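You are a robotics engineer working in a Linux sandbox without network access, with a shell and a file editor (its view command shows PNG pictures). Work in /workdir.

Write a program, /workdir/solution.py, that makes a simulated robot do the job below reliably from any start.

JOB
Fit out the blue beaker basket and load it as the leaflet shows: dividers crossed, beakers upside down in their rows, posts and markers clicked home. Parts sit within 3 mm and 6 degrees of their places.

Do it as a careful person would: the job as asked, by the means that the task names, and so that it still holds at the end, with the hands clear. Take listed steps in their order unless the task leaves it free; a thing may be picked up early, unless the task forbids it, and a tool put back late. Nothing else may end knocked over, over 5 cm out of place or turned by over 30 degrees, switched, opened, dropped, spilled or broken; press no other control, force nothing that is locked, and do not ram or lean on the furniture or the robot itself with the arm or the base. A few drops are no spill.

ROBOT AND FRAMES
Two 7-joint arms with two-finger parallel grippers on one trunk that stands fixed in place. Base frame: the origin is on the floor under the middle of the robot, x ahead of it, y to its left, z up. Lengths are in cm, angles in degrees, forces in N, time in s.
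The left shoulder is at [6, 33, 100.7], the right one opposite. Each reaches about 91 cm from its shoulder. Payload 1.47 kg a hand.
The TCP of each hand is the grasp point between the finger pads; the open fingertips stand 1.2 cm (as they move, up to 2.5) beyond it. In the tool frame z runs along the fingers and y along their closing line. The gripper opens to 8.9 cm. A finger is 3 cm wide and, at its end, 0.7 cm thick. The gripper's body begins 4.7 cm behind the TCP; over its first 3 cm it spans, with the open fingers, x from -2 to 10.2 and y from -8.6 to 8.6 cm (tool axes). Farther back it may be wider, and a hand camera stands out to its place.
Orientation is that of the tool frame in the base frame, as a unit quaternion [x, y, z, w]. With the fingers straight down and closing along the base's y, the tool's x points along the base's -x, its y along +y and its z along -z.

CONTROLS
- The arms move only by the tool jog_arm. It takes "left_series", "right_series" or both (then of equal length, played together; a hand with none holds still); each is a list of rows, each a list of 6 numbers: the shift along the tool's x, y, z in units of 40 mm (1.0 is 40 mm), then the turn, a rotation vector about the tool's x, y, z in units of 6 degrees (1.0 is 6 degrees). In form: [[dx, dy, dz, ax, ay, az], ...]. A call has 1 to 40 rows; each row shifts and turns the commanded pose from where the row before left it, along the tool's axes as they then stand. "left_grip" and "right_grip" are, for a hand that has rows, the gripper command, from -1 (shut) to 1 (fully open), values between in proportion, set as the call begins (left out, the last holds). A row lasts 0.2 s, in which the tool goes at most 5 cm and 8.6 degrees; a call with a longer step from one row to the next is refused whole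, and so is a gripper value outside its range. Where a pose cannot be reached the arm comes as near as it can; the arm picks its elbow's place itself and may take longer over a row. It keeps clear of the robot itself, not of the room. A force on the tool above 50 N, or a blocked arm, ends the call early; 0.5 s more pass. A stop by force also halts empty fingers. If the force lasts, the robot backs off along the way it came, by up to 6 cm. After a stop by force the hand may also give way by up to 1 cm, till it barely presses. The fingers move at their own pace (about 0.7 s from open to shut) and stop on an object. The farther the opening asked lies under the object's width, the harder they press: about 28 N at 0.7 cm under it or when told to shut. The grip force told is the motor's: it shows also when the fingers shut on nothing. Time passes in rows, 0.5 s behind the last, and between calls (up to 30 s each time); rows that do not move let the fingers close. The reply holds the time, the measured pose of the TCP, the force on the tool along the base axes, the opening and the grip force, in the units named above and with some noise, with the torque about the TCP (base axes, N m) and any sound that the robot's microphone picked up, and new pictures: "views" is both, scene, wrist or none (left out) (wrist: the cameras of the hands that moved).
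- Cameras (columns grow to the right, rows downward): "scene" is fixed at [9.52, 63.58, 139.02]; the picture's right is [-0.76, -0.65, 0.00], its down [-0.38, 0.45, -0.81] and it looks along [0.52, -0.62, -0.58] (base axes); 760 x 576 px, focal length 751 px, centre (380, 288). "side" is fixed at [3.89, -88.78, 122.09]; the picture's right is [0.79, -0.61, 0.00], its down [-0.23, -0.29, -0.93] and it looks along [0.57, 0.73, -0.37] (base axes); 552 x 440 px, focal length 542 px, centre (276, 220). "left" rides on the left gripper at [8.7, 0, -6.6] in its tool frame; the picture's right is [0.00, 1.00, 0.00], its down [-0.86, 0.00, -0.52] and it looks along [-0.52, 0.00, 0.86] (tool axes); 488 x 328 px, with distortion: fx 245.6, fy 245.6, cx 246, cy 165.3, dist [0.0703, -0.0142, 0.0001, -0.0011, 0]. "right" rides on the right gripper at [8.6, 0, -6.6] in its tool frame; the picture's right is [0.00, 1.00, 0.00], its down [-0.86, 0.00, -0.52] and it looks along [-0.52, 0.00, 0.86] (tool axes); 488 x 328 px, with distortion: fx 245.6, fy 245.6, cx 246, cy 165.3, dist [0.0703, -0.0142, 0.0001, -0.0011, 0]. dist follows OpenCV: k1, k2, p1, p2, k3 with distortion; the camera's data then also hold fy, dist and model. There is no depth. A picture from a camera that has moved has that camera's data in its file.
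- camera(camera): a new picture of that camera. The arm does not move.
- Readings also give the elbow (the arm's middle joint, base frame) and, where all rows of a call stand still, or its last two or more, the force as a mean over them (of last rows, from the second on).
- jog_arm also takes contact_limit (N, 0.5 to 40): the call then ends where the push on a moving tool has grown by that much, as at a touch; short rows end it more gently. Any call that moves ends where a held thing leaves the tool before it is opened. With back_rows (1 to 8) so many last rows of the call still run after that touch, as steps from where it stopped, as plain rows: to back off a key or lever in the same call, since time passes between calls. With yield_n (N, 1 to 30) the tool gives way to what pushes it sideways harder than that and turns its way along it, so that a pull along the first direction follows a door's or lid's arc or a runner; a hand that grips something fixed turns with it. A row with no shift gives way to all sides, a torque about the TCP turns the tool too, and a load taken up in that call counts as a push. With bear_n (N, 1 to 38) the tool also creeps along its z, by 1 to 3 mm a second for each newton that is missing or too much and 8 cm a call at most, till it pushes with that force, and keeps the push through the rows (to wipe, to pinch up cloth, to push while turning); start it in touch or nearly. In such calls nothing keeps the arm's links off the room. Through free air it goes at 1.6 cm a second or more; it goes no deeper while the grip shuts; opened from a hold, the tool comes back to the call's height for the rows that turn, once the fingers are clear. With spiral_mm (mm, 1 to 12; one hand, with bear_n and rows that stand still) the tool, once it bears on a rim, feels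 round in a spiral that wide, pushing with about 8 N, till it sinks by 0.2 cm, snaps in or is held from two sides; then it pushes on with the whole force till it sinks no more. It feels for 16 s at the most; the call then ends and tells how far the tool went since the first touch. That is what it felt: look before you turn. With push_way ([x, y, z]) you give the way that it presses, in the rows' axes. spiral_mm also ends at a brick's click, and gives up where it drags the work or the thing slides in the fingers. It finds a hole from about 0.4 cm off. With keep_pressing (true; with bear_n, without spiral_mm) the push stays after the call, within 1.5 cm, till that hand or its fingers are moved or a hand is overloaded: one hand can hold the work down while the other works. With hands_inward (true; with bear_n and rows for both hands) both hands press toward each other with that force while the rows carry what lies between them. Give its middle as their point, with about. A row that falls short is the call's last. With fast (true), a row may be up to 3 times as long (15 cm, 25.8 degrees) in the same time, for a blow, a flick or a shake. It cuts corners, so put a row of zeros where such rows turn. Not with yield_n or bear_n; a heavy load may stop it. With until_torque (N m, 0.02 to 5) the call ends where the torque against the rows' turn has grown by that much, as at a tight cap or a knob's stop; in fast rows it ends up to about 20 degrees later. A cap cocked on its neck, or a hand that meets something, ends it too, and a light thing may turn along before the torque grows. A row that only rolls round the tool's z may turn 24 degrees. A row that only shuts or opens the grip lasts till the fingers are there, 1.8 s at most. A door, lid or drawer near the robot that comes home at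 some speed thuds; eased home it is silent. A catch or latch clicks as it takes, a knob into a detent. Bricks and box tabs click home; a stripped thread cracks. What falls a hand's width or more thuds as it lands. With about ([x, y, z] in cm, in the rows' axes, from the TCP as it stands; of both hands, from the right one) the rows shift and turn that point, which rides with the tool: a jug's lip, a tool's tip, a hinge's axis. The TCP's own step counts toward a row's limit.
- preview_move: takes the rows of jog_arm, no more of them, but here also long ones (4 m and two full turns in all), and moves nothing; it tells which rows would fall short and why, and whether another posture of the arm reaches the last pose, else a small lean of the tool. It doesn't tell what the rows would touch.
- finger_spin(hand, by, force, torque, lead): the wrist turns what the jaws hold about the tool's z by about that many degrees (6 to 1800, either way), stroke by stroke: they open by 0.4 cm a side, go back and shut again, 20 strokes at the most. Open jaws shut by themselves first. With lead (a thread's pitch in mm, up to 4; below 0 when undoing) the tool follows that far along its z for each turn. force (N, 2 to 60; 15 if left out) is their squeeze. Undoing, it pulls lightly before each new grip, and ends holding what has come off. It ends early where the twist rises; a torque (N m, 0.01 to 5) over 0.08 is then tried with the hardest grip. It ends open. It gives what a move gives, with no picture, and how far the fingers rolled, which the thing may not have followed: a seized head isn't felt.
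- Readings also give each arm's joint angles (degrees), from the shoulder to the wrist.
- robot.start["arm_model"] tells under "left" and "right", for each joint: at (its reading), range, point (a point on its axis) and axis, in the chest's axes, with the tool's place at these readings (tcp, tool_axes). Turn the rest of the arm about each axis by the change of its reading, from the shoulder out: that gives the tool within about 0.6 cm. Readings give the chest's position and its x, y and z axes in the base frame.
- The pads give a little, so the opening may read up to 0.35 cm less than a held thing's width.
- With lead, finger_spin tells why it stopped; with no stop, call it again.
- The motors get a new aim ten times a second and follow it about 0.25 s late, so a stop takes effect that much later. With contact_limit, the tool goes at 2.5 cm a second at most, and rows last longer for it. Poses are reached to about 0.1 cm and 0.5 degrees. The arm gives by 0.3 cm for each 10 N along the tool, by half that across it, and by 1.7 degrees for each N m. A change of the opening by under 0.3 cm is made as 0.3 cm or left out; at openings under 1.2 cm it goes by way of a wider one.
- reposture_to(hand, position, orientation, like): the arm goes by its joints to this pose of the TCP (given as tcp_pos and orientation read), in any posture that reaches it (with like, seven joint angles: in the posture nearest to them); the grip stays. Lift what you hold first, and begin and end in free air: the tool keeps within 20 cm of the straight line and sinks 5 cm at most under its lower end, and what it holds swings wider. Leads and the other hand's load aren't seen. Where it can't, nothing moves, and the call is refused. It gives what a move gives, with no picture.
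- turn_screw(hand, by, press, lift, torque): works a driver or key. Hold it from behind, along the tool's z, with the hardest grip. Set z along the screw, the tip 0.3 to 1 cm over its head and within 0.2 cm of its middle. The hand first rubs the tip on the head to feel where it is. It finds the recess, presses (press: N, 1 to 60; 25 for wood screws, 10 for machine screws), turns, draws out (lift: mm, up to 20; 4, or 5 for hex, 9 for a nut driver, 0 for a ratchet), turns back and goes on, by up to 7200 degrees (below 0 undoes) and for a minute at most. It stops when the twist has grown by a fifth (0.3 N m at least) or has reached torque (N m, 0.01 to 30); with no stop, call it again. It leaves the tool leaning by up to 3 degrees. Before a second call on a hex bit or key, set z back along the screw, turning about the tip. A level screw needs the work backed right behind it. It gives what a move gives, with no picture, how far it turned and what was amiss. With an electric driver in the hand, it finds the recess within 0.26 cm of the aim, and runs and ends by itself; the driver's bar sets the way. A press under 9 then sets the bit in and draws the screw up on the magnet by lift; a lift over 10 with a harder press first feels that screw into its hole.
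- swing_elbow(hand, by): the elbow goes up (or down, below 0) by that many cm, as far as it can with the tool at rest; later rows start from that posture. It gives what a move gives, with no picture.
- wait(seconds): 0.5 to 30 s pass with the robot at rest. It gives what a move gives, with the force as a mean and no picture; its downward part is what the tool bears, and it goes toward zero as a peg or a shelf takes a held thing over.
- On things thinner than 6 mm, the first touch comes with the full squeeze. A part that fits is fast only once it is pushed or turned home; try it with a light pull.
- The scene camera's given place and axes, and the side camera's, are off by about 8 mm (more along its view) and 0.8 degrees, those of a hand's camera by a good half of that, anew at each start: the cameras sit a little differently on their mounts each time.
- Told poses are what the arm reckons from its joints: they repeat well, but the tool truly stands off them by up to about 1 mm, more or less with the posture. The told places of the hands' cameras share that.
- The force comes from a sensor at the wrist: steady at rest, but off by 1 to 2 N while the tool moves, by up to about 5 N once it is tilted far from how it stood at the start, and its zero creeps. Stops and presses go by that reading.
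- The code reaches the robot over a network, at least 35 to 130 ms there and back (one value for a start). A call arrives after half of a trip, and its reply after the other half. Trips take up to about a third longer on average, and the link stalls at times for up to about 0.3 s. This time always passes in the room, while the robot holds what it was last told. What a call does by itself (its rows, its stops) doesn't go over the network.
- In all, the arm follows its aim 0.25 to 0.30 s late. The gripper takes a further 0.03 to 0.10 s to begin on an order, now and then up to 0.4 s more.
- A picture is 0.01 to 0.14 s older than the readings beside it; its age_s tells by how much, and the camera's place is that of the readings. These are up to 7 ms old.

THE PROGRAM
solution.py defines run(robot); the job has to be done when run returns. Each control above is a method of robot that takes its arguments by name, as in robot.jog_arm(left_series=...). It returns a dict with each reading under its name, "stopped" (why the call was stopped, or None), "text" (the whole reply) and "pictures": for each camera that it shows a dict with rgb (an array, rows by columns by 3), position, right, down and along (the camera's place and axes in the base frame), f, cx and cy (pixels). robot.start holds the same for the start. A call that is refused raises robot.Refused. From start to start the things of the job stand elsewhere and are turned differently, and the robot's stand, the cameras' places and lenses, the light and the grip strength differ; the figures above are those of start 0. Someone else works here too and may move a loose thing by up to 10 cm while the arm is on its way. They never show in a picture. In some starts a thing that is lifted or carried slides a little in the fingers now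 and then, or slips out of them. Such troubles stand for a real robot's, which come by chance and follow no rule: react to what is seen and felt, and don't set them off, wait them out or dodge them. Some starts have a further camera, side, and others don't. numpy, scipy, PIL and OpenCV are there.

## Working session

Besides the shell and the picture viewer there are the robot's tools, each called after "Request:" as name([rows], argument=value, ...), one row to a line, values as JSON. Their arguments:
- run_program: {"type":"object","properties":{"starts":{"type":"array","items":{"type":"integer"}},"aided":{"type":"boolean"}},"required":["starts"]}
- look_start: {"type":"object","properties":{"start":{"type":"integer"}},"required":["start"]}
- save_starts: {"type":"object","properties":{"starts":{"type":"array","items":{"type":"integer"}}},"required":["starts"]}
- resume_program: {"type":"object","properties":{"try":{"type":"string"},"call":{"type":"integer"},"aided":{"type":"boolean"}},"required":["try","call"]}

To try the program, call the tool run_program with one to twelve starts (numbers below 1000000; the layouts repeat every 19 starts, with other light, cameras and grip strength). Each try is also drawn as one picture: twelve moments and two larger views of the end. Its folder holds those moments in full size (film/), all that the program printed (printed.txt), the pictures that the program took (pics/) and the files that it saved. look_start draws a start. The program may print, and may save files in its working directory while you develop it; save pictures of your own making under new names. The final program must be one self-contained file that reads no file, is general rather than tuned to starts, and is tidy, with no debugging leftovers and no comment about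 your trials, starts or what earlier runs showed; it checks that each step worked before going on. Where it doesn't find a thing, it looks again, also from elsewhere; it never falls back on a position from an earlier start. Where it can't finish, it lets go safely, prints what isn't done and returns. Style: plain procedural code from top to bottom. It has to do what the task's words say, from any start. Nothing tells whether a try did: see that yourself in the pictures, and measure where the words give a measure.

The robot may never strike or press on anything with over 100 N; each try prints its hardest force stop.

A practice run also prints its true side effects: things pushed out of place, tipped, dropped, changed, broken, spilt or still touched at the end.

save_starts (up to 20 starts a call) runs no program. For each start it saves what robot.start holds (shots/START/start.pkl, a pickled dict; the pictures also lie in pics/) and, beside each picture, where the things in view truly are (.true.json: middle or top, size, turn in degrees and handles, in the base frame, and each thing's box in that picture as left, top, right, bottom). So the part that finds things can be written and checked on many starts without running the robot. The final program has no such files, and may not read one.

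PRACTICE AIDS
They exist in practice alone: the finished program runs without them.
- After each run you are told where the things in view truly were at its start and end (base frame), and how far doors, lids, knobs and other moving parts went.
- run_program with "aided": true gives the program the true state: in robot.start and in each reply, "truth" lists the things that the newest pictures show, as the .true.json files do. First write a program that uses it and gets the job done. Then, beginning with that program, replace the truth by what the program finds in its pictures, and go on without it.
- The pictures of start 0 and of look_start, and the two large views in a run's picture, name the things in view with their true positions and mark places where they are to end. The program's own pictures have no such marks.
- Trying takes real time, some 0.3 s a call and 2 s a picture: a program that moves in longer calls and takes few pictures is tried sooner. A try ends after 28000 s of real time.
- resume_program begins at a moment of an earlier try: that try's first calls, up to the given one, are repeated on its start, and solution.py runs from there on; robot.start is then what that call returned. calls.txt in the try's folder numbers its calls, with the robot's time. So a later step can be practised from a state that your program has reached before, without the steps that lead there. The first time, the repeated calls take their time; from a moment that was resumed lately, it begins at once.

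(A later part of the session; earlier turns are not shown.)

```bash
cd /workdir; cat src/b_move.py; cat dev/rec.py
```

```text
# ---------------------------------------------------------------- moving the arms

def note(job, reply):
    """Keep a reply's readings and whatever was heard, and let held things follow the hands."""
    job["readings"].update(reply)
    job["heard"] += " " + str(reply.get("heard", ""))
    for hand, thing in job["held"].items():
        if thing is not None:
            thing["pose"] = tool(job, hand) @ thing["in hand"]
    return reply


def tool(job, hand):
    pose = shift(*job["readings"][hand + "_tcp_pos"])
    pose[:3, :3] = Rotation.from_quat(job["readings"][hand + "_orientation"]).as_matrix()
    return pose


def opening(job, hand):
    return job["readings"][hand + "_width"]


def force(job, hand):
    return np.array(job["readings"][hand + "_ft_force"])


def rows_through(start, poses, step, angle):
    """Rows for jog_arm that lead straight from pose to pose."""
    rows = []
    for goal in poses:
        way = as_step(inverse(start) @ goal)
        count = max(1, int(np.ceil(max(np.linalg.norm(way[:3]) / step, np.linalg.norm(way[3:]) / angle))))
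        for k in range(count):
            along = Rotation.from_rotvec(-way[3:] * k / count, degrees=True).apply(way[:3] / count)
            rows.append(np.r_[along / 4, way[3:] / count / 6].tolist())
        start = goal
    return rows


def jog(job, hand, rows, **options):
    return note(job, job["robot"].jog_arm(**{hand + "_series": rows}, **options))


def glide(job, hand, poses, step=3.0, **options):
    """Lead the tool through some poses. Tells why it stopped short, or None."""
    rows = rows_through(job["aim"][hand], poses, step, 7.0)
    stopped = None
    while rows and not stopped:
        reply = jog(job, hand, rows[:40], **options)
        stopped = reply["stopped"] or ("fell short" if "short" in reply["text"] else None)
        rows = rows[40:]
    job["aim"][hand] = poses[-1]
    miss = as_step(inverse(poses[-1]) @ tool(job, hand))
    off_aim = np.linalg.norm(miss[:3]) > 0.3 or np.linalg.norm(miss[3:]) > 1.2
    if stopped or (off_aim and np.linalg.norm(force(job, hand)) < 4):
        job["aim"][hand] = tool(job, hand)
    return stopped


def set_fingers(job, hand, width):
    jog(job, hand, [[0.0] * 6], **{hand + "_grip": float(np.clip(2 * width / FULL_OPEN - 1, -1, 1))})
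    return opening(job, hand)


def in_reach(job, hand, poses):
    """Whether the arm, from its present posture, can follow a path."""
    rows = rows_through(job["aim"][hand], poses, 60.0, 60.0)
    try:
        return "fall short" not in job["robot"].preview_move(**{hand + "_series": rows})["text"]
    except job["robot"].Refused:
        return False


def arm_strain(job, hand, poses):
    """For each pose: how much the arm could still stretch, how far it is from being folded up, the wrist's
    bearing from the shoulder, and the hand's roll from the stop where its camera faces the shoulder."""
    poses = np.asarray(poses)
    axis = poses[:, :3, 2]
    arm = poses[:, :3, 3] - HAND_LENGTH * axis - job["shoulder"][hand]
    along = (arm * axis).sum(1)
    across = np.linalg.norm(arm - along[:, None] * axis, axis=1)
    span = np.hypot(across - WRIST_LINK, along)
    bearing = np.degrees(np.arctan2(arm[:, 1], arm[:, 0]))
    roll = (np.degrees(np.arctan2(-poses[:, 0, 1], poses[:, 1, 1])) - bearing) % 360
    return STRETCH - span, np.minimum(span - 15, np.hypot(arm[:, 0], arm[:, 1]) - 14), bearing, roll


def arm_cost(job, hand, poses):
    """A penalty for poses near the limits of the arm; infinite beyond them."""
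    stretch, fold, _, roll = arm_strain(job, hand, poses)
    to_stop = np.minimum(roll, 360 - roll)
    cost = (0.15 * np.maximum(3 - stretch, 0) ** 2 + 0.02 * np.maximum(8 - fold, 0) ** 2
            + 0.004 * np.maximum(25 - to_stop, 0) ** 2)
    return np.where((stretch < 0.3) | (fold < 0) | (to_stop < 7), np.inf, cost)


def present_roll(job, hand):
    wrist = job["readings"][hand + "_joint angles"][6]
    guess = 180 + wrist if hand == "left" else 180 - wrist
    roll = arm_strain(job, hand, [job["aim"][hand]])[3][0]
    return roll + 360 * round((guess - roll) / 360)


def routes(job, hand, start, goal, points, things, floor):
    """Ways up, across and down that keep the hand's points clear of the things, the lowest above `floor` and the
    straightest first. The hand rolls the way round that its wrist allows. Each is told by its poses across."""
    _, _, bearing, roll = arm_strain(job, hand, [start, goal])
    spin = roll[1] - present_roll(job, hand) + bearing[1] - bearing[0]
    tilts = [turn("z", -heading(pose)) @ shift(*-pose[:3, 3]) @ pose for pose in (start, goal)]
    tilt = as_step(inverse(tilts[0]) @ tilts[1])
    count = int(max(np.linalg.norm(goal[:3, 3] - start[:3, 3]) / 16, abs(spin) / 50, np.linalg.norm(tilt) / 50)) + 1
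    shares = np.linspace(0, 1, 8 * count + 1)
    timings = {0: shares, 2: 1 - (1 - shares) ** 2, 2.1: shares ** 2}
    bow = np.minimum(1, 4 * np.minimum(shares, 1 - shares))
    detour = 0.5 if job["held"][hand] is None else 1.5
    choices = itertools.product(np.arange(0, 24, 1.0), (0, 5, -5, 10, 18), timings)
    for rise, back, timing in sorted(choices, key=lambda o: o[0] + detour * abs(o[1]) + o[2]):
        ends = np.array([start[:3, 3], goal[:3, 3]])
        ends[:, 2] = np.maximum(ends[:, 2], floor + rise)
        path = nudge(np.outer(timings[timing], (0, 0, 0, 0, 0, spin))) @ turn("z", heading(start)) @ tilts[0]
        path = path @ nudge(np.outer(timings[timing], tilt))
        path[:, :3, 3] = ends[0] + shares[:, None] * (ends[1] - ends[0]) - np.outer(bow, (back, 0, 0))
        stretch, fold = arm_strain(job, hand, path)[:2]
        if min(stretch.min(), fold.min()) < min(0, stretch[0], fold[0]) or clearances(path, points[::12], things).min() < 0.2:
            continue
        room = clearances(path, points, things)
        wanted = np.minimum(1.3, np.minimum(room[0] + 4 * shares, room[-1] + 4 * (1 - shares)) - 0.05)
        higher = clearances(raised(path[[0, -1]], 1.5), points, things)
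        if (room >= wanted).all() and (room[[0, -1]] > np.clip(higher - 0.6, 0.2, 1.2)).all():
            plain = not back and not timing and abs(spin) < 25 and np.linalg.norm(tilt) < 25
            yield list(path[::8 * count if plain else count])


def load_points(job, hand):
    """The hand's points, with those of what it holds."""
    points = hand_skin(round(opening(job, hand), 1))
    thing = job["held"][hand]
    if thing is not None:
        points = np.r_[points, apply(thing["in hand"], part_skin(thing["kind"]))]
    return points


def obstacles(job, hand):
    """What a hand has to keep clear of."""
    return without(job["things"], job["held"][hand]) + [hand_at(tool(job, other(hand)), opening(job, other(hand)))]


def travel(job, hand, goal):
    """Take the hand to a pose by a clear way: above everything if it is empty, and low if it carries something.
    Tells what went wrong, or None."""
    start, points = job["aim"][hand], load_points(job, hand)
    floors = [min(start[2, 3], goal[2, 3])]
    if job["held"][hand] is None:
        hanging = max(pose[2, 3] - apply(pose, points)[:, 2].min() for pose in (start, goal))
        floors.insert(0, max(floors[0], job["level"] + TALLEST + hanging))
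    for floor in floors:
        for across in itertools.islice(routes(job, hand, start, goal, points, obstacles(job, hand), floor), 0, 9, 3):
            if in_reach(job, hand, across + [goal]):
                legs = [leg for leg, before in zip((across[:1], across[1:], [goal]), (start, across[0], across[-1]))
                        if not np.allclose(leg[-1], before, atol=0.01)]
                return next(filter(None, (glide(job, hand, leg) for leg in legs)), None)
    return "no clear way within reach"


def park_pose(job, hand, roll):
    side = 1 if hand == "left" else -1
    place = job["shoulder"][hand] + (27, 14 * side, 4)
    return shift(*place) @ pointing(np.degrees(np.arctan2(14 * side, 27)) + roll, 0)


def park(job, hand):
    """Draw the hand back to its own side, out of the other's way."""
    goal = park_pose(job, hand, float(np.clip(present_roll(job, hand), 35, 325)))
    if np.linalg.norm(goal[:3, 3] - tool(job, hand)[:3, 3]) > 3:
        travel(job, hand, goal)


def other(hand):
    return HANDS[1 - HANDS.index(hand)]


def unwind(job, hand, roll):
    """Park the hand and give the arm its plain posture, elbow up."""
    park(job, hand)
    goal = park_pose(job, hand, roll)
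    like = [-27, -35, 0, 135, 0, 80, roll - 180 if hand == "left" else 180 - roll]
    try:
        note(job, job["robot"].reposture_to(hand=hand, position=goal[:3, 3].tolist(), like=like,
                                            orientation=Rotation.from_matrix(goal[:3, :3]).as_quat().tolist()))
        job["aim"][hand] = tool(job, hand)
    except job["robot"].Refused:
        pass


def go_and_face(job, hand, point, distance, yaw, pitch=0.0):
    """Aim the hand's camera at a point from about that direction. Tells whether it got there."""
    poses, costs = [], []
    for d_yaw, d_pitch, scale in itertools.product(range(-60, 61, 15), range(-20, 31, 10), (1.0, 0.85, 1.2)):
        pose = pointing(yaw + d_yaw, pitch + d_pitch)
        camera = pose @ job["mount"][hand]
        sight = camera[:3, 2] - 0.08 * camera[:3, 1]
        poses.append(shift(*(np.asarray(point) - scale * distance * sight - camera[:3, 3])) @ pose)
        costs.append((d_yaw / 30) ** 2 + (d_pitch / 15) ** 2 + 4 * abs(scale - 1))
    costs = costs + arm_cost(job, hand, poses)
    order = [k for k in np.argsort(costs) if np.isfinite(costs[k])]
    points = load_points(job, hand)
    clear = (k for k in order if clearances([poses[k]], points, obstacles(job, hand))[0] > 2.0)
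    return any(travel(job, hand, poses[k]) is None for k in itertools.islice(clear, 6))


# ---- development wrapper
import pickle as _pickle, time as _time, sys as _sys, traceback as _tb
np.set_printoptions(suppress=True, linewidth=250, precision=2)
_LOG = []; _S = {'n': 0, 'job': None, 'truth': None, 'clock': 0, 'all': {}}; _SNAPS = []
_TR = open('trace.txt', 'w'); _print = print
def _t(*a): _print('[%d %.0fs]' % (_S['n'], _S['clock']), *a, file=_TR, flush=True)
def print(*a): _t('SAY', *a); _print(*a) if 'one' in a[0] or 'fitted' in a[0] or not _STAGE else None
class _Rec:
    def __init__(self, robot):
        self._r = robot; self.start = robot.start; self.Refused = robot.Refused
    def __getattr__(self, name):
        fn = getattr(self._r, name)
        def call(**kw):
            try:
                r = fn(**kw)
            except self.Refused as e:
                _t('   REFUSED', name, e); raise
            _S['n'] += 1
            _S['clock'] = r.get('clock', _S['clock'])
            if r.get('pictures'): _S['truth'] = r.get('truth')
            _LOG.append((name, kw, {k: v for k, v in r.items() if k != 'pictures'}))
            odd = {k: v for k, v in r.items() if v is not None and not k.startswith(('left_', 'right_', 'chest', 'pictures', 'truth', 'text', 'right joints', 'left joints', 'clock', 'every row', 'stopped in', 'taken'))}
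            if 'as much as was asked' in str(odd.get('stopped')): odd.pop('stopped')
            if 'stopped' in odd: odd['stopped'] = odd['stopped'].split('hand): ')[-1].split('; the commanded')[0]
            if odd: _t('   !', name, {k: str(v)[:170] for k, v in odd.items()})
            if _time.time() - _S['w'] > _LIMIT: raise TimeoutError
            return r
        return call
def _wrap(name, after, before=None):
    fn = globals()[name]
    def w(*a, **k):
        pre = before(*a, **k) if before else None
        r = fn(*a, **k); after(r, pre, _sys._getframe(1).f_code.co_name, *a, **k); return r
    globals()[name] = w
def _truths():
    seen = []
    for e in _SNAPS[:-9:-1]:
        seen += e['truth'] or []
        if e['who'] != 'look_about': break
    return seen
def _true(thing):
    k = {'basket': 'beaker basket', 'post': 'stacking post'}.get(thing['kind'], thing['kind'])
    c = [t for t in _truths() if t['name'] == k]
    if not c: return ''
    m = apply(thing['pose'], (-0.35, 0, 2.2) if k == 'beaker basket' else (0, 0, HEIGHT[thing['kind']] / 2))
    t = min(c, key=lambda t: np.linalg.norm(m - t['centre']))
    return 'T %s tilt %s/%.0f' % (m - t['centre'], t['tilt'], 180 - lean(thing['pose']) if 'beaker' in thing['kind'] else lean(thing['pose'])) if np.linalg.norm(m - t['centre']) < 3.5 or k != 'stacking post' else ''
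def _fit(r, pre, who, thing, pictures, things, spread, reaches=None, frame=None):
    if who in ('basket_in', '<listcomp>', 'search_upright', 'find_scenery', 'search_fallen', 'measure_basket', 'seat_camera', 'watch', 'check_known'): _S['q'] = r; return
    f = shift(*apply(pre, middle(thing))) if frame is None else frame
    _t('  fit', who, thing['kind'], 'q %.2f' % r, as_step(inverse(f) @ thing['pose'] @ inverse(pre) @ f), _true(thing))
_wrap('fit', _fit, lambda thing, *a, **k: thing['pose'])
_wrap('body_likeness', lambda r, p, who, thing, *a: _t('  known', thing['kind'], 'q %.2f b %.2f' % (_S['q'], r), position(thing).round(1), _true(thing)) if who == 'check_known' else None)
_wrap('quality', lambda r, p, who, *a: _t('  rim %.2f' % r) if who == 'follow_basket' and r < 0.55 else None)
_wrap('calibrate', lambda r, *a: _t('calibrate', r[0][:3, 3], round(heading(r[0]), 2), 'mismatch %.1f' % r[1]))
_wrap('search_upright', lambda r, p, who, job, kind, pics, n, *a: _t('upright', kind, n, *[t['pose'][:3, 3].round(1) for t in r]))
def _fallen(r, p, who, job, kind, pics, near, radius):
    _t('fallen', kind, 'pics', [p_['index'] for p_ in pics], 'near', near.round(1), radius)
    for m, t in r[:3]: _t('     %.2f' % m, position(t).round(1), t['pose'][:3, 2], _true(t))
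_wrap('search_fallen', _fallen)
_wrap('openings_shown', lambda r, p, who, thing, *a: _t('  openings %.2f' % r, thing['pose'][:3, 2]))
_wrap('forget', lambda r, p, who, job, thing: _t(' FORGET', who, thing['kind'], position(thing).round(1)))
def _desc(r):
    g = r['grip']['pose']; s = r['start'] @ g; e = r.get('end', r['start']) @ g
    return '%s %s tilt %d->%d yaw %d->%d w %.1f cost %.1f(%.1f) from %s to %s' % (r['thing']['kind'], r['hand'], 180 - lean(s), 180 - lean(e), round(heading(s)), round(heading(e)), r['grip']['width'], r['cost'], r['grip']['cost'], position(r['thing']).round(1), r['end'][:3, 3].round(1) if 'end' in r else 'relay')
def _glide(r, p, who, job, hand, poses, *a, **k):
    e = as_step(tool(job, hand) @ inverse(poses[-1])); e[:3] = tool(job, hand)[:3, 3] - poses[-1][:3, 3]
    if r or np.abs(e[:3]).max() > 0.35 or who in ('lead', 'click_home'):
        _t('  glide', who, hand[0], k.get('contact_limit', ''), 'STOP' if r else '', 'err', e[:3], 'F', force(job, hand), 'w', opening(job, hand))
_plain_glide = glide
def glide(job, hand, poses, step=3.0, **k):
    d = _S.get('drop')
    if d is not None and job['held'][hand] is not None and not k and step == 3.0:
        rows = rows_through(job['aim'][hand], poses, step, 7.0)
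        if d < len(rows):
            if d > 0: jog(job, hand, rows[:d])
            w = opening(job, hand) + 1.5
            jog(job, hand, rows[d:d + 2], **{hand + '_grip': min(1, 2 * w / FULL_OPEN - 1)})
            set_fingers(job, hand, 0)
            job['aim'][hand] = tool(job, hand); _S['drop'] = None
            _t('STAGED DROP', job['held'][hand]['kind'], position(job['held'][hand]).round(1))
            return 'the held thing left the tool'
        _S['drop'] -= len(rows)
    return _plain_glide(job, hand, poses, step, **k)
_wrap('glide', _glide)
for _n in ('seat_beaker', 'seat_divider', 'click_home'):
    _wrap(_n, lambda r, p, who, job, hand, goal, n: _t(' SEAT', r, 'off', job['held'][hand]['pose'][:3, 3] - goal[:3, 3], 'F', force(job, hand), job['heard'].replace('None', '').split()[-2:]))
_wrap('travel', lambda r, p, who, job, hand, goal: _t('  travel', who, hand, r[-60:], goal[:3, 3]) if r else None)
_wrap('go_and_face', lambda r, p, who, job, hand, *a: _t('  NO VIEW', hand, a) if not r else None)
_wrap('set_fingers', lambda r, p, who, job, hand, w: _t('  grip', hand[0], r, job['readings'][hand + '_grasp_force']) if w == 0 else None)
def _before_take(job, plan):
    _t('TAKE', _desc(plan)); k = plan['thing']['kind']; _S['drop'] = None
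    n = _S['all'].get(family(k), 0)
    if _S['rng'].random() < _STAGE.get(family(k), 0) and n < _MOST.get(family(k), 2) and 'views' not in plan['thing']:
        _S['drop'] = int(_S['rng'].integers(0, 7 if k in MARKERS else 17)); _S['all'][family(k)] = n + 1
_wrap('take', lambda r, *a: _t(' TROUBLE take', r) if r else None, _before_take)
for _n in ('put', 'hand_over', 'set_down', 'press_home'):
    _wrap(_n, lambda r, p, who, *a, n=_n: _t(' TROUBLE' if r else ' done', n, r))
_wrap('plan_pass', lambda r, p, who, job, hand, thing, held, w, f, twice: _t(' PASS', twice, r and (round(r[0], 1), held[:3, 3], r[1]['pose'][:3, 3])) if who == '<genexpr>' else None)
def _snap(r, p, who, job, camera):
    _S['job'] = job; r['index'] = len(_SNAPS)
    _SNAPS.append({'n': _S['n'], 'who': who, 'camera': camera, 'truth': _S['truth'], 'picture': {k: (np.clip(v + .5, 0, 255).astype(np.uint8) if k == 'raw' else v) for k, v in r.items() if k not in ('rgb', 'own')},
                   'width': {h: opening(job, h) for h in HANDS}, 'tools': {h: tool(job, h) for h in HANDS}, 'mount': dict(job['mount']), 'balance': dict(job['balance']),
                   'things': [(t['kind'], t['pose'], any(t is h for h in job['held'].values()), any(t is q['thing'] for q in job['places']), [v.get('index') for v in t['views']] if 'views' in t else None) for t in job['things'] if t['kind'] != 'blanket']})
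    if who != 'look_about': _t('  pic', len(_SNAPS) - 1, camera, who)
_wrap('snap', _snap)
_wrap('look_about', lambda r, p, who, *a: _t('  pics', who, [q['index'] for q in r]))
def _judge():
    T = _truths(); B = [t for t in T if t['name'] == 'beaker basket']
    if not B: return
    B = shift(*B[0]['centre'][:2], B[0]['foot_top_z'][0]) @ turn('z', B[0]['yaw'] + 90) @ shift(0.35); out = []
    for p in places()[:17]:
        c = [t for t in T if t['name'] == p['kind'].replace('post', 'stacking post')]
        g = apply(B @ p['pose'], (0, 0, HEIGHT[p['kind']] / 2)); e = min([np.linalg.norm(g - t['centre']) for t in c] + [99])
        out.append('-' if e > 3 else '%d' % round(e * 10))
    _t('ERR mm', *out); _print('err mm', ''.join(o if len(o) == 1 else '(%s)' % o for o in out))
_run = run
def run(robot):
    t, _S['w'] = _time.process_time(), _time.time()
    _S['rng'] = np.random.default_rng(int(robot.start['pictures']['scene']['rgb'].sum()) + _SEED)
    try:
        _run(_Rec(robot))
        _judge()
    except Exception:
        _t(_tb.format_exc()); _print(_tb.format_exc()[-400:])
    finally:
        _print('cpu', round(_time.process_time() - t), 'real', round(_time.time() - _S['w']), 'pics', len(_SNAPS))
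        _pickle.dump((robot.start, _LOG, _SNAPS), open('log.pkl', 'wb'))
```

```bash
cd /workdir; cat src/c_see.py
```

```text
# ---------------------------------------------------------------- pictures

# Pictures are balanced so that the table has this colour. A kind's colours are a box in the space of
# log(red / green), log(blue / green) and log(brightness).
TABLE_RGB = (150.0, 170.0, 155.0)
COLOURS = {
    "basket": ((-1.0, 0.25, 3.0), (-0.2, 0.9, 5.2)),
    "red beaker": ((0.42, -0.25, 3.3), (2.0, 0.15, 5.2)),
    "white beaker": ((-0.06, -0.12, 4.8), (0.12, 0.03, 6.0)),
    "steel beaker": ((-0.2, -0.12, 3.7), (0.3, 0.25, 5.5)),
    "white divider": ((-0.05, -0.45, 4.25), (0.14, 0.03, 6.0)),
    "yellow divider": ((0.07, -2.2, 3.8), (0.24, -0.55, 5.4)),
    "post": ((-0.1, -0.1, 3.0), (0.08, 0.1, 4.3)),
    "orange marker": ((0.33, -1.2, 3.8), (0.75, -0.33, 5.3)),
    "green marker": ((-1.3, -0.8, 3.6), (-0.38, -0.26, 5.1)),
    "table": ((-0.22, -0.16, 4.3), (-0.09, -0.03, 5.6)),
    "fingers": ((-0.15, -0.15, 2.3), (0.15, 0.15, 4.1)),
    "leaflet": ((-0.05, -0.2, 4.8), (0.15, 0.02, 6.0)),
    "rack": ((-0.07, -0.03, 4.4), (0.0, 0.03, 5.3)),
    "holder": ((-0.07, -0.03, 4.4), (0.0, 0.03, 5.3)),
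    "tray": ((0.1, -0.18, 3.4), (0.2, -0.08, 4.5)),
}
FINEST = 13.0
SCENERY = ("table", "wall", "blanket")


def told_pose(shot):
    pose = shift(*shot["position"])
    pose[:3, :3] = Rotation.from_matrix(np.array([shot["right"], shot["down"], shot["along"]]).T).as_matrix()
    return pose


def new_picture(job, camera, shot):
    picture = {"camera": camera, "raw": cv2.GaussianBlur(shot["rgb"].astype(np.float32), (0, 0), 0.6),
               "focal": np.array([shot["f"], shot.get("fy", shot["f"])]), "centre": np.array([shot["cx"], shot["cy"]]),
               "dist": shot.get("dist", np.zeros(5)), "pose": told_pose(shot), "own": []}
    if camera in HANDS:
        picture["tool"] = tool(job, camera)
        picture["own"] = [new_thing("fingers", picture["tool"], finger_shape(round(opening(job, camera), 1)))]
    develop(job, picture)
    return picture


def develop(job, picture):
    """Apply what is known of a picture's camera: its colour balance and its place on the hand."""
    picture["rgb"] = picture["raw"] * np.float32(job["balance"].get(picture["camera"], 1.0))
    if "tool" in picture:
        picture["pose"] = picture["tool"] @ job["mount"][picture["camera"]]


def snap(job, camera):
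    reply = note(job, job["robot"].camera(camera=camera))
    return new_picture(job, camera, reply["pictures"][camera])


def flatten(points):
    """Points in a camera's frame, projected onto the plane at distance 1."""
    return points[..., :2] / np.where(points[..., 2:] > 1, points[..., 2:], 1e-3)


def colours(picture, flat, image="rgb"):
    """The colours at some projected points; NaN outside the picture."""
    k1, k2, p1, p2, k3 = picture["dist"]
    x, y = np.clip(flat.reshape(-1, 2), -1.3, 1.3).T
    r = x * x + y * y
    swell = 1 + r * (k1 + r * (k2 + r * k3))
    bent = np.c_[x * swell + 2 * p1 * x * y + p2 * (r + 2 * x * x), y * swell + p1 * (r + 2 * y * y) + 2 * p2 * x * y]
    pixels = np.zeros((len(x) // 1000 + 1, 1000, 2), np.float32)
    pixels.reshape(-1, 2)[:len(x)] = bent * picture["focal"] + picture["centre"]
    found = cv2.remap(picture[image], pixels, None, cv2.INTER_LINEAR, borderValue=(np.nan,) * 3)
    return found.reshape(-1, 3)[:len(x)].reshape(flat.shape[:-1] + (3,))


def colours_at(picture, points, image="rgb"):
    return colours(picture, flatten(apply(inverse(picture["pose"]), points)), image)


def tint(rgb):
    red, green, blue = np.moveaxis(np.log(rgb + 10), -1, 0)
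    return np.stack([red - green, blue - green, np.log(rgb.mean(-1) + 10)], -1)


def likeness(kind, rgb):
    """From 0 to 1, how well some colours suit a kind of thing."""
    low, high = COLOURS[kind]
    tints = tint(rgb)
    excess = np.maximum(np.maximum(low - tints, tints - high), 0) / (0.07, 0.07, 0.2)
    return np.nan_to_num(1 / (1 + (excess ** 2).sum(-1)))


def contrast(first, second):
    """From 0 to 1, how clearly two colours differ; a change of hue counts for more than a shadow."""
    step = (((tint(first) - tint(second)) * (2.0, 2.0, 1.0)) ** 2).sum(-1)
    return np.nan_to_num(step / (step + 0.04))


def hidden(points, picture, things, owners=None):
    """Which points are covered by the camera's own fingers or by things. A solid doesn't cover what it owns."""
    covered = np.zeros(len(points), bool)
    eye = picture["pose"][:3, 3]
    for thing in things + picture["own"]:
        if thing["kind"] in SCENERY:
            continue
        margin = 0.15 if any(thing is own for own in picture["own"]) else 0.08
        to_local = inverse(thing["pose"])
        local, local_eye = apply(to_local, points), apply(to_local, eye)
        sight = unit(local - local_eye)
        for part in thing["shape"]:
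            to_centre = (part["low"] + part["high"]) / 2 - local_eye
            radius = np.linalg.norm(part["high"] - part["low"]) / 2 + margin
            near = ~covered & (to_centre @ to_centre - (sight @ to_centre) ** 2 < radius ** 2)
            near = np.flatnonzero(near if owners is None else near & (owners != id(part)))
            if len(near):
                at_point = local[near] @ part["planes"][:, :3].T + part["planes"][:, 3] - margin
                at_eye = part["planes"][:, :3] @ local_eye + part["planes"][:, 3] - margin
                crossing = at_point / (at_point - at_eye + 1e-12)
                enters = np.where(at_point > 0, np.where(at_eye > 0, np.inf, crossing), 0).max(1)
                leaves = np.where((at_point <= 0) & (at_eye > 0), crossing, 1).min(1)
                covered[near] = enters < leaves
    return covered


def silhouettes(edges, eyes):
    """Which edge samples lie on a solid's outline from which eye, and the outward normal there."""
    point, _, first, second = np.moveaxis(edges, 1, 0)
    facing_first = eyes @ first.T - (point * first).sum(1)
    facing_second = eyes @ second.T - (point * second).sum(1)
    eye, sample = np.nonzero(facing_first * facing_second < 0)
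    outward = (np.abs(facing_second[eye, sample, None]) * first[sample]
               + np.abs(facing_first[eye, sample, None]) * second[sample])
    return eye, sample, unit(outward)


def outline(thing, picture, things):
    """The visible samples of a thing's outline: points, tangents and outward normals, in the base frame."""
    edges = np.concatenate([part["edges"] for part in thing["shape"]])
    owners = np.concatenate([np.full(len(part["edges"]), id(part)) for part in thing["shape"]])
    _, sample, outward = silhouettes(edges, apply(inverse(thing["pose"]), picture["pose"][:3, 3])[None])
    points = apply(thing["pose"], edges[sample, 0])
    seen = np.isfinite(colours_at(picture, points)[:, 0])
    seen[seen] = ~hidden(points[seen], picture, without(things, thing))
    seen[seen] = ~hidden(points[seen], {**picture, "own": []}, [thing], owners[sample][seen])
    axes = thing["pose"][:3, :3].T
    return points[seen], edges[sample[seen], 1] @ axes, outward[seen] @ axes


def measure(thing, picture, things, reach):
    """Find the edge near each sample of a thing's outline. Gives the samples' points, their outward normals scaled
    to pixels per cm, how many pixels outward the edge lies, and how good an edge it is. Near things are read
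    in coarser pixels, FINEST to a cm."""
    points, tangents, outward = outline(thing, picture, things)
    local = apply(inverse(picture["pose"]), points)
    flat, focal = flatten(local), np.minimum(picture["focal"][0], FINEST * local[:, 2])
    normal = (outward @ picture["pose"][:3, :3])[:, :2]
    scale = focal / (local[:, 2] * np.linalg.norm(normal, axis=1))
    along = flatten(local + 0.1 * tangents @ picture["pose"][:3, :3]) - flat
    steps = np.arange(-reach - 2, reach + 2.1, 0.5)
    line = flat[:, None] + (unit(normal) / focal[:, None])[:, None] * steps[:, None]
    profile = np.mean([colours(picture, line + k * along[:, None]) for k in (-1, 0, 1)], 0)
    slope = np.nan_to_num(np.linalg.norm(profile[:, 4:] - profile[:, :-4], axis=2))
    before, peak, after = slope[:, 1:-3], slope[:, 2:-2], slope[:, 3:-1]
    inner, outer = profile[:, :-8], profile[:, 8:]
    good = (peak > before) * (peak >= after) * likeness(thing["kind"], inner) * contrast(inner, outer) * peak / (peak + 5)
    offsets = steps[4:-4] + 0.25 * (after - before) / np.maximum(2 * peak - before - after, 1e-6)
    best = np.arange(len(points)), (good / (1 + (steps[4:-4] / reach) ** 2 * 3)).argmax(1)
    return points, outward * scale[:, None], np.clip(offsets[best], -reach, reach), good[best]


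def solve(rows, offsets, weights, spread, drift, width):
    """A robust least-squares step for some parameters, each held to its first value by its spread."""
    free = spread > 0
    rows, stiffness = rows[:, free], 1 / spread[free] ** 2
    step = np.zeros(free.sum())
    for _ in range(6):
        trust = weights / (1 + ((offsets - rows @ step) / width) ** 2) ** 2
        step = np.linalg.solve((rows.T * trust) @ rows + np.diag(stiffness),
                               (rows.T * trust) @ offsets - stiffness * drift[free])
    whole = np.zeros(len(spread))
    whole[free] = step
    return whole


def leverage(frame, points, normals):
    """How the outline's offsets change with a shift and a turn (in degrees) along a frame's axes."""
    normals = normals @ frame[:3, :3]
    return np.c_[normals, np.radians(np.cross(apply(inverse(frame), points), normals))]


def fit(thing, pictures, things, spread, reaches=(5, 3, 2, 2), frame=None):
    """Move a thing until its outline lies on the pictures' edges. `spread` tells how far it may be expected to shift
    and turn along the axes of `frame` (the base's axes at its middle, if left out). Gives the quality of the match."""
    frame = shift(*apply(thing["pose"], middle(thing))) if frame is None else frame
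    first, drift = thing["pose"], np.zeros(6)
    for reach in reaches:
        points, normals, offsets, good = map(np.concatenate, zip(*[measure(thing, p, things, reach) for p in pictures]))
        drift += solve(leverage(frame, points, normals), offsets, good, np.array(spread, float), drift, 0.45 * reach)
        thing["pose"] = frame @ nudge(drift) @ inverse(frame) @ first
    return quality(thing, pictures, things)


def quality(thing, pictures, things):
    """The share of a thing's visible outline that lies on a good edge."""
    _, _, offsets, good = map(np.concatenate, zip(*[measure(thing, p, things, 2) for p in pictures]))
    return float((np.minimum(good / 0.5, 1) / (1 + (offsets / 1.2) ** 4)).sum() / (len(good) + 8))


def evidence(thing, poses, pictures, things, probe):
    """For each of many poses, how well the pictures show the thing there: its colour `probe` cm inside
    the outline, and another colour as far outside."""
    edges = np.concatenate([part["edges"] for part in thing["shape"]])
    edges = edges[np.random.default_rng(0).permutation(len(edges))[:300]]
    total, views = np.zeros(len(poses)), np.zeros(len(poses))
    centres = poses[:, :3, :3] @ middle(thing) + poses[:, :3, 3]
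    for picture in pictures:
        seen = np.isfinite(colours_at(picture, centres)[:, 0])
        seen[seen] = ~hidden(centres[seen], picture, things)
        seen = np.flatnonzero(seen)
        for chunk in np.array_split(seen, len(seen) // 3000 + 1) if len(seen) else ():
            local = inverse(picture["pose"]) @ poses[chunk]
            eye, sample, outward = silhouettes(edges, -np.einsum("nij,ni->nj", local[:, :3, :3], local[:, :3, 3]))
            sparse = sample < len(edges) * 40 * len(chunk) / len(sample)
            eye, sample, outward = eye[sparse], sample[sparse], outward[sparse]
            inner, outer = (colours(picture, flatten(np.einsum("nij,nj->ni", local[eye, :3, :3], edges[sample, 0] + k * outward)
                                                     + local[eye, :3, 3])) for k in (-probe, probe))
            value = likeness(thing["kind"], inner) * contrast(inner, outer)
            shown = np.bincount(eye, np.isfinite(inner[:, 0]), len(chunk)) / np.maximum(np.bincount(eye, None, len(chunk)), 1)
            total[chunk] += np.bincount(eye, value, len(chunk)) / np.maximum(np.bincount(eye, None, len(chunk)), 1)
            views[chunk] += shown
    return total / (views + 0.5)


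def around(pose, half, step, turns=(0,), rises=(0,)):
    """Poses on a level grid about a pose, each turned about the vertical and raised in several ways."""
    line = np.arange(-round(half / step), round(half / step) + 1) * step
    shifts = np.array(list(itertools.product(line, line, rises)))
    poses = np.tile([turn("z", angle) @ pose for angle in turns], (len(shifts), 1, 1, 1))
    poses[:, :, :3, 3] = (pose[:3, 3] + shifts)[:, None]
    return poses.reshape(-1, 4, 4)


def peaks(poses, scores, apart, count):
    """The best few of some poses, no two of them closer than `apart`."""
    scores, found = scores.copy(), []
    while len(found) < count and len(scores) and scores.max() > 0:
        found.append(poses[scores.argmax()])
        scores[np.linalg.norm(poses[:, :3, 3] - found[-1][:3, 3], axis=1) < apart] = 0
    return found


def best_pose(thing, poses, pictures, things, probe):
    return poses[evidence(thing, poses, pictures, things, probe).argmax()]
```

```bash
cd /workdir; cat src/d_find.py
```

```text
# ---------------------------------------------------------------- finding things

# How high above the table the parts wait, on their rack, tray or holder.
REST = {"divider": 0.6, "beaker": 0.4, "post": 0.6, "marker": 0.2}
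STANDS = {"divider": "rack", "beaker": "tray", "post": "holder"}
VOXEL = 0.6
BASKET_BLOCK = new_thing("basket", None, [box((-WALL_OUT, WALL_OUT), (-WALL_OUT, WALL_OUT), (0, WALL_TOP))])


def rough_basket(pictures):
    """Where the basket stands, to about a centimetre, anywhere in front of the robot."""
    pose = best_pose(BASKET_BLOCK, around(shift(55, 0, 74), 30, 2.0, range(-20, 21, 10), (-3, 0, 3)), pictures, [], 1.5)
    return best_pose(BASKET_BLOCK, around(pose, 3, 0.75, range(-9, 10, 3), range(-3, 4)), pictures, [], 0.9)


def basket_in(picture, guess):
    """The basket's pose as one picture alone shows it, and the quality of that match."""
    poses = around(guess, 3.0, 0.25, range(-4, 5, 2), (-1.5, -1, -0.5, 0, 0.5, 1, 1.5))
    scores = evidence(new_thing("basket", guess), poses, [picture], [], 0.2)
    tries = [new_thing("basket", pose) for pose in [guess] + peaks(poses, scores, 0.9, 6)]
    marks = [fit(basket, [picture], [], (1, 1, 1, 1, 1, 2), (4, 3, 2, 2)) for basket in tries]
    return tries[np.argmax(marks)]["pose"], max(marks)


def balance_colours(job, basket, pictures):
    """Scale each camera's colours so that the table in front of the basket has its usual colour."""
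    strip = apply(basket, list(itertools.product((-19, -18, -17, -16), (-11, -10, -4, -2, 0, 2, 4, 10, 11), (0,))))
    for camera in {picture["camera"] for picture in pictures}:
        seen = np.concatenate([colours_at(p, strip, "raw") for p in pictures if p["camera"] == camera])
        if np.isfinite(seen[:, 0]).sum() > 8:
            job["balance"][camera] = TABLE_RGB / np.nanmedian(seen, 0)


def seat_camera(job, hand, pictures):
    """Find where a hand's camera sits by the open fingertips, which show at the same place in all its pictures."""
    pad = opening(job, hand) / 2
    tips = new_thing("fingers", np.eye(4), [box((-1.4, 1.5), (side * pad, side * (pad + thick)), zs, 0.15) for side in (-1, 1)
                                            for thick, zs in ((0.76, (-0.6, 0.98)), (0.88, (-2.2, -0.6)))])
    views = [{**picture, "pose": job["mount"][hand], "own": []} for picture in pictures]
    tips["pose"] = best_pose(tips, around(np.eye(4), 1.4, 0.2, (0,), np.arange(-1.8, 1.9, 0.2)), views, [], 0.2)
    match = fit(tips, views, [], (1, 1, 1, 0, 0, 0), (6, 3, 2, 2))
    job["mount"][hand] = inverse(tips["pose"]) @ job["mount"][hand]
    return match


def calibrate(job, sightings):
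    """From the basket as it appears in pictures from several sides, find its true pose, and how each hand
    camera is turned about the fingertips. Also tells the worst mismatch, in standard errors."""
    first = shift(*sightings[0][1][:3, 3]) @ turn("z", heading(sightings[0][1]))

    def mismatch(x):
        basket = first @ nudge(np.r_[x[:3], 0, 0, x[3]])
        errors = [x[4:] / np.tile((0.03, 0.02, 0.03, 0.4, 0.4, 0.4), 2)]
        for picture, seen in sightings:
            step = nudge(x[4:].reshape(2, 6)[HANDS.index(picture["camera"])])
            corrected = picture["tool"] @ step @ inverse(picture["tool"]) @ seen
            errors.append(as_step(inverse(basket) @ corrected) / (0.06, 0.06, 0.06, 0.12, 0.12, 0.1))
        return np.concatenate(errors)

    x = least_squares(mismatch, np.zeros(16), loss="soft_l1", f_scale=2.0).x
    for hand, step in zip(HANDS, x[4:].reshape(2, 6)):
        job["mount"][hand] = nudge(step) @ job["mount"][hand]
    return first @ nudge(np.r_[x[:3], 0, 0, x[3]]), np.abs(mismatch(x)[12:]).max()


def find_scenery(basket, pictures):
    """The table, the wall behind it and the leaflet, each looked for where it belongs beside the basket."""
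    level = shift(*basket["pose"][:3, 3])
    table = new_thing("table", level @ shift(-22, 44, 0))
    fit(table, pictures, [basket], (3, 3, 0, 0, 0, 2), (20, 12, 6, 3, 2))
    page = new_thing("leaflet", table["pose"] @ shift(25, -59.5, 0), LEAFLET_PAGE)
    page["pose"] = best_pose(page, around(page["pose"], 8, 1.0, (-6, -3, 0, 3, 6)), pictures, [], 0.9)
    fit(page, pictures, [basket], (2, 2, 0, 0, 0, 2), (8, 5, 3, 2))
    return [table, new_thing("wall", table["pose"]), new_thing("leaflet", page["pose"])]


def on_table(job, step, rise):
    """Upright poses all over the table, at some height above it."""
    centre = job["table"]["pose"] @ shift(TABLE_DEPTH / 2, -TABLE_LENGTH / 2, rise)
    poses = around(centre, TABLE_LENGTH / 2, step)
    return poses[np.abs(apply(inverse(centre), poses[:, :3, 3])[:, 0]) < TABLE_DEPTH / 2]


def stand_under(parts):
    """The rack, tray or holder on which some parts wait in their rows."""
    feet = np.array([part["pose"][:3, 3] for part in parts])
    steps = (feet[:, None] - feet) @ (1, 1j, 0)
    yaw = np.degrees(np.angle((steps[np.abs(steps) < 10] ** 4).sum())) / 4
    return new_thing(STANDS[family(parts[0]["kind"])], shift(*feet.mean(0)) @ turn("z", yaw))


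def body_likeness(thing, pictures, things, image="rgb"):
    """How much of a thing's visible surface has its colour, or is rated high for it."""
    points = apply(thing["pose"], body_points(thing, 200))
    others = without(things, thing)
    seen = np.concatenate([colours_at(picture, points[~hidden(points, picture, others)], image) for picture in pictures])
    seen = seen[np.isfinite(seen[:, 0])]
    return float((likeness(thing["kind"], seen) if image == "rgb" else seen[:, 0]).sum() / (len(seen) + 5))


def search_upright(job, kind, pictures, count, least):
    """Look all over the table for parts of a kind that stand upright and aren't known yet. Up to `count` of them,
    with a mark of `least` or more, join the known things."""
    step, turning = (0.8, 5.0) if kind in DIVIDERS else (1.0, 0.0) if kind in BEAKERS else (0.5, 0.0)
    model = new_thing(kind, None, SHAPES[kind][:1])
    poses = on_table(job, step, REST[family(kind)])
    solids = [thing for thing in job["things"] if thing["kind"] not in SCENERY + tuple(STANDS.values())]
    high = poses[:, :3, 3] + (0, 0, 0.8 * HEIGHT[kind])
    suits = np.array([likeness(kind, colours_at(picture, high)) for picture in pictures])
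    poses = poses[(suits.max(0) > 0.7) & (gaps(poses[:, :3, 3] + (0, 0, 0.8), solids) > (2.0 if turning else 0.5))]
    if turning:
        poses = (poses[:, None] @ [turn("z", angle) for angle in np.arange(0, 180, turning)]).reshape(-1, 4, 4)
        for reach in (-10, 10):
            high = (poses @ (reach, 0, 0.8 * HEIGHT[kind], 1))[:, :3]
            poses = poses[np.max([likeness(kind, colours_at(picture, high)) for picture in pictures], 0) > 0.7]
    scores = evidence(model, poses, pictures, job["things"], 0.75 * step)
    tries = []
    for pose in peaks(poses, scores, 2.0, 2 * count + 4):
        near = around(pose, step, step / 3, np.unique((-0.4 * turning, 0, 0.4 * turning)))
        thing = {**model, "pose": best_pose(model, near, pictures, job["things"], 0.3)}
        match = fit(thing, pictures, job["things"], (1, 1, 0.3 if kind in MARKERS else 0.05, 0, 0, turning))
        tries.append((match * body_likeness(thing, pictures, job["things"]), thing))
    found = []
    for mark, thing in sorted(tries, key=lambda pair: -pair[0]):
        inside = apply(thing["pose"], skin(thing["shape"]) * (0.9, 0.5, 0.8) + (0, 0, 0.8))
        if len(found) < count and mark > least and gaps(inside, solids + found).min() > (1.0 if turning else 0.0):
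            found.append(new_thing(kind, thing["pose"]))
    job["things"] += found
    return found


def rate_pixels(job, kind, picture):
    """Rate each pixel of a picture by how well it suits a kind of part; lower where a known thing explains it."""
    rows, columns = picture["rgb"].shape[:2]
    pixels = np.stack(np.meshgrid(np.arange(1.0, columns, 3), np.arange(1.0, rows, 3)), -1)
    lens = np.c_[np.diag(np.r_[picture["focal"], 0])[:, :2], np.r_[picture["centre"], 1]]
    flat = cv2.undistortPoints(pixels.reshape(-1, 1, 2), lens, np.array(picture["dist"], float))[:, 0]
    rays, eye = np.c_[flat, np.ones(len(flat))] @ picture["pose"][:3, :3].T, picture["pose"][:3, 3]
    ends = eye + rays * (job["level"] - eye[2]) / np.minimum(rays[:, 2:], -0.1)

    def spread(mask):
        mask = cv2.dilate(mask.reshape(pixels.shape[:2]).astype(np.float32), np.ones((2, 2)))
        return cv2.resize(mask, (columns, rows))

    off_table = spread(gaps(ends - (0, 0, 1), [job["table"]]) > 0)
    explained = np.maximum(likeness("table", picture["rgb"]), off_table)
    for known in {thing["kind"] for thing in job["things"]} - set(SCENERY):
        covered = hidden(ends, {**picture, "own": []}, [thing for thing in job["things"] if thing["kind"] == known])
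        explained = np.maximum(explained, spread(covered) * likeness(known, picture["rgb"]))
    picture["rating"] = np.dstack([likeness(kind, picture["rgb"]) * (1 - 0.6 * explained)] * 3).astype(np.float32)


def rate_space(job, pictures, near, radius):
    """A grid of points over the table, and for each how well the pictures that show it agree on a high rating.
    Points that are far from `near` count for less, and those inside known things count against."""
    axes = np.arange(-1.5, TABLE_DEPTH + 2, VOXEL), np.arange(-TABLE_LENGTH - 1.5, 2, VOXEL), np.arange(-0.9, 19, VOXEL)
    grid = apply(job["table"]["pose"], np.stack(np.meshgrid(*axes, indexing="ij"), -1))
    points = grid.reshape(-1, 3)
    nearness = 1 / (1 + (np.linalg.norm(points[:, :2] - near[:2], axis=1) / radius) ** 6)
    close = np.flatnonzero(nearness > 0.1)
    ratings = np.array([colours_at(picture, points[close], "rating")[:, 0] for picture in pictures])
    likely = (ratings > 0.5).sum(0) > 1
    shown = np.array([np.isfinite(rating[likely]) & ~hidden(points[close[likely]], picture, job["things"])
                      for rating, picture in zip(ratings, pictures)])
    votes = np.zeros(len(points))
    votes[close[likely]] = ((np.nansum(ratings[:, likely] * shown, 0) + 0.3) / (shown.sum(0) + 1)) ** 2
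    votes[close[gaps(points[close], job["things"], 0.1) < -0.35]] = -1
    return grid, (votes * nearness).reshape(grid.shape[:-1])


def jostle(poses, centre, count, distance, angle, chance):
    """Some poses, and for each several more that are shifted and turned a little about the part's middle."""
    steps = nudge(chance.normal(size=(count * len(poses), 6)) * np.r_[[distance] * 3, angle])
    return np.r_[poses, np.repeat(poses, count, 0) @ shift(*centre) @ steps @ shift(*-centre)]


def best_of_each_spot(poses, centre, scores, each, count):
    """The best poses, but only a few of those that put the part's middle at about the same spot."""
    order = np.argsort(-scores)
    spots = np.unique(np.round(apply_each(poses[order], centre[None])[:, 0] / 2.5), axis=0, return_inverse=True)[1].ravel()
    by_spot = np.argsort(spots, kind="stable")
    rank = np.empty(len(spots), int)
    rank[by_spot] = np.arange(len(spots)) - np.searchsorted(spots[by_spot], spots[by_spot])
    return poses[order[rank < each][:count]]


def search_fallen(job, kind, pictures, near, radius):
    """Look for a part that may lie in any way: first where its colour fills enough space, then where its
    outline shows. Gives the candidates, each with a mark, the best first."""
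    model, chance = new_thing(kind, None), job["chance"]
    body, centre = body_points(model, 40), middle(model)
    angles = np.array((12.0, 3.0, 3.0) if kind in DIVIDERS else (9.0, 9.0, 0.0))
    for picture in pictures:
        rate_pixels(job, kind, picture)
    grid, votes = rate_space(job, pictures, near, radius)
    to_grid = np.diag([1 / VOXEL] * 3 + [1]) @ inverse(shift(*grid[0, 0, 0]) @ turn("z", heading(job["table"]["pose"])))

    def filling(poses):
        cells = np.clip(np.round(apply_each(to_grid @ poses, body)).astype(int), 0, np.array(votes.shape) - 1)
        return votes[cells[..., 0], cells[..., 1], cells[..., 2]].mean(1)

    weights = np.maximum(votes, 1e-3).ravel() ** 3
    poses = np.tile(np.eye(4), (60000, 1, 1))
    poses[:, :3, :3] = Rotation.random(len(poses), chance).as_matrix()
    poses[:, :3, 3] = (chance.choice(grid.reshape(-1, 3), len(poses), p=weights / weights.sum())
                       - np.einsum("nij,nj->ni", poses[:, :3, :3], chance.choice(body, len(poses))))
    for size in (2.0, 1.3, 0.8):
        poses = jostle(best_of_each_spot(poses, centre, filling(poses), 60, 3000), centre, 10, 0.5 * size, angles * size, chance)
    poses = best_of_each_spot(poses, centre, filling(poses), 150, 3000)
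    for probe, each, count in ((0.6, 15, 120), (0.45, 10, 70), (0.3, 6, 40), (0.25, 3, 0)):
        scores = evidence(model, poses, pictures, job["things"], probe) * np.clip(filling(poses) + 0.3, 0, 0.8)
        poses = best_of_each_spot(poses, centre, scores, each, count or 8)
        poses = jostle(poses, centre, 12, 0.7 * probe, angles * probe * 1.5, chance) if count else poses
    tries = []
    for pose, flip in itertools.product(poses, (np.eye(4), upside_down(kind))):
        thing = new_thing(kind, pose @ flip)
        match = fit(thing, pictures, job["things"], np.r_[1, 1, 1, angles], (6, 4, 3, 2, 2), thing["pose"] @ shift(*centre))
        if gaps(apply(thing["pose"], body), job["things"]).min() > -0.5:
            tries.append((match * body_likeness(thing, pictures, job["things"], "rating"), thing))
    return sorted(tries, key=lambda pair: -pair[0])


def openings_shown(thing, pictures, things):
    """How clearly some pictures show a divider's slots or a marker's hole where its pose has them; below 0 if
    they show that there are none."""
    if thing["kind"] in MARKERS:
        spots = np.array([(0, 0, -0.1)] * 4)
        across = 0.68 * np.array([(1, 0, 0), (0, 1, 0), (0.7, 0.7, 0), (0.7, -0.7, 0)])
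    else:
        heights = (3.6, 4.2, 4.8) if thing["kind"] == "white divider" else (0.6, 1.2, 1.8)
        spots = np.array(list(itertools.product((-GROOVE, GROOVE), (-0.25, 0.25), heights)))
        across = np.tile((0.75, 0, 0), (len(spots), 1))
    lines = apply(thing["pose"], spots[:, None] + across[:, None] * np.array([-1, 1, -0.4, -0.2, 0, 0.2, 0.4])[:, None])
    total = 0.0
    for picture in pictures:
        seen = colours_at(picture, lines)
        shown = ~hidden(lines.reshape(-1, 3), picture, without(things, thing) + [thing]).reshape(len(lines), -1).any(1)
        ridge = np.minimum(contrast(seen[:, 2:], seen[:, :1]), contrast(seen[:, 2:], seen[:, 1:2])).max(1)
        total += (np.sqrt(ridge) - 0.3)[shown & np.isfinite(seen).all((1, 2))].sum()
    return total


def right_way_up(thing, pictures, things):
    """A divider or a marker has nearly the same outline upside down: its openings tell which way it lies."""
    if thing["kind"] in DIVIDERS + MARKERS:
        poses = thing["pose"], thing["pose"] @ upside_down(thing["kind"])
        marks = [openings_shown({**thing, "pose": pose}, pictures, without(things, thing)) for pose in poses]
        thing["pose"] = poses[int(marks[1] > marks[0])]
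```

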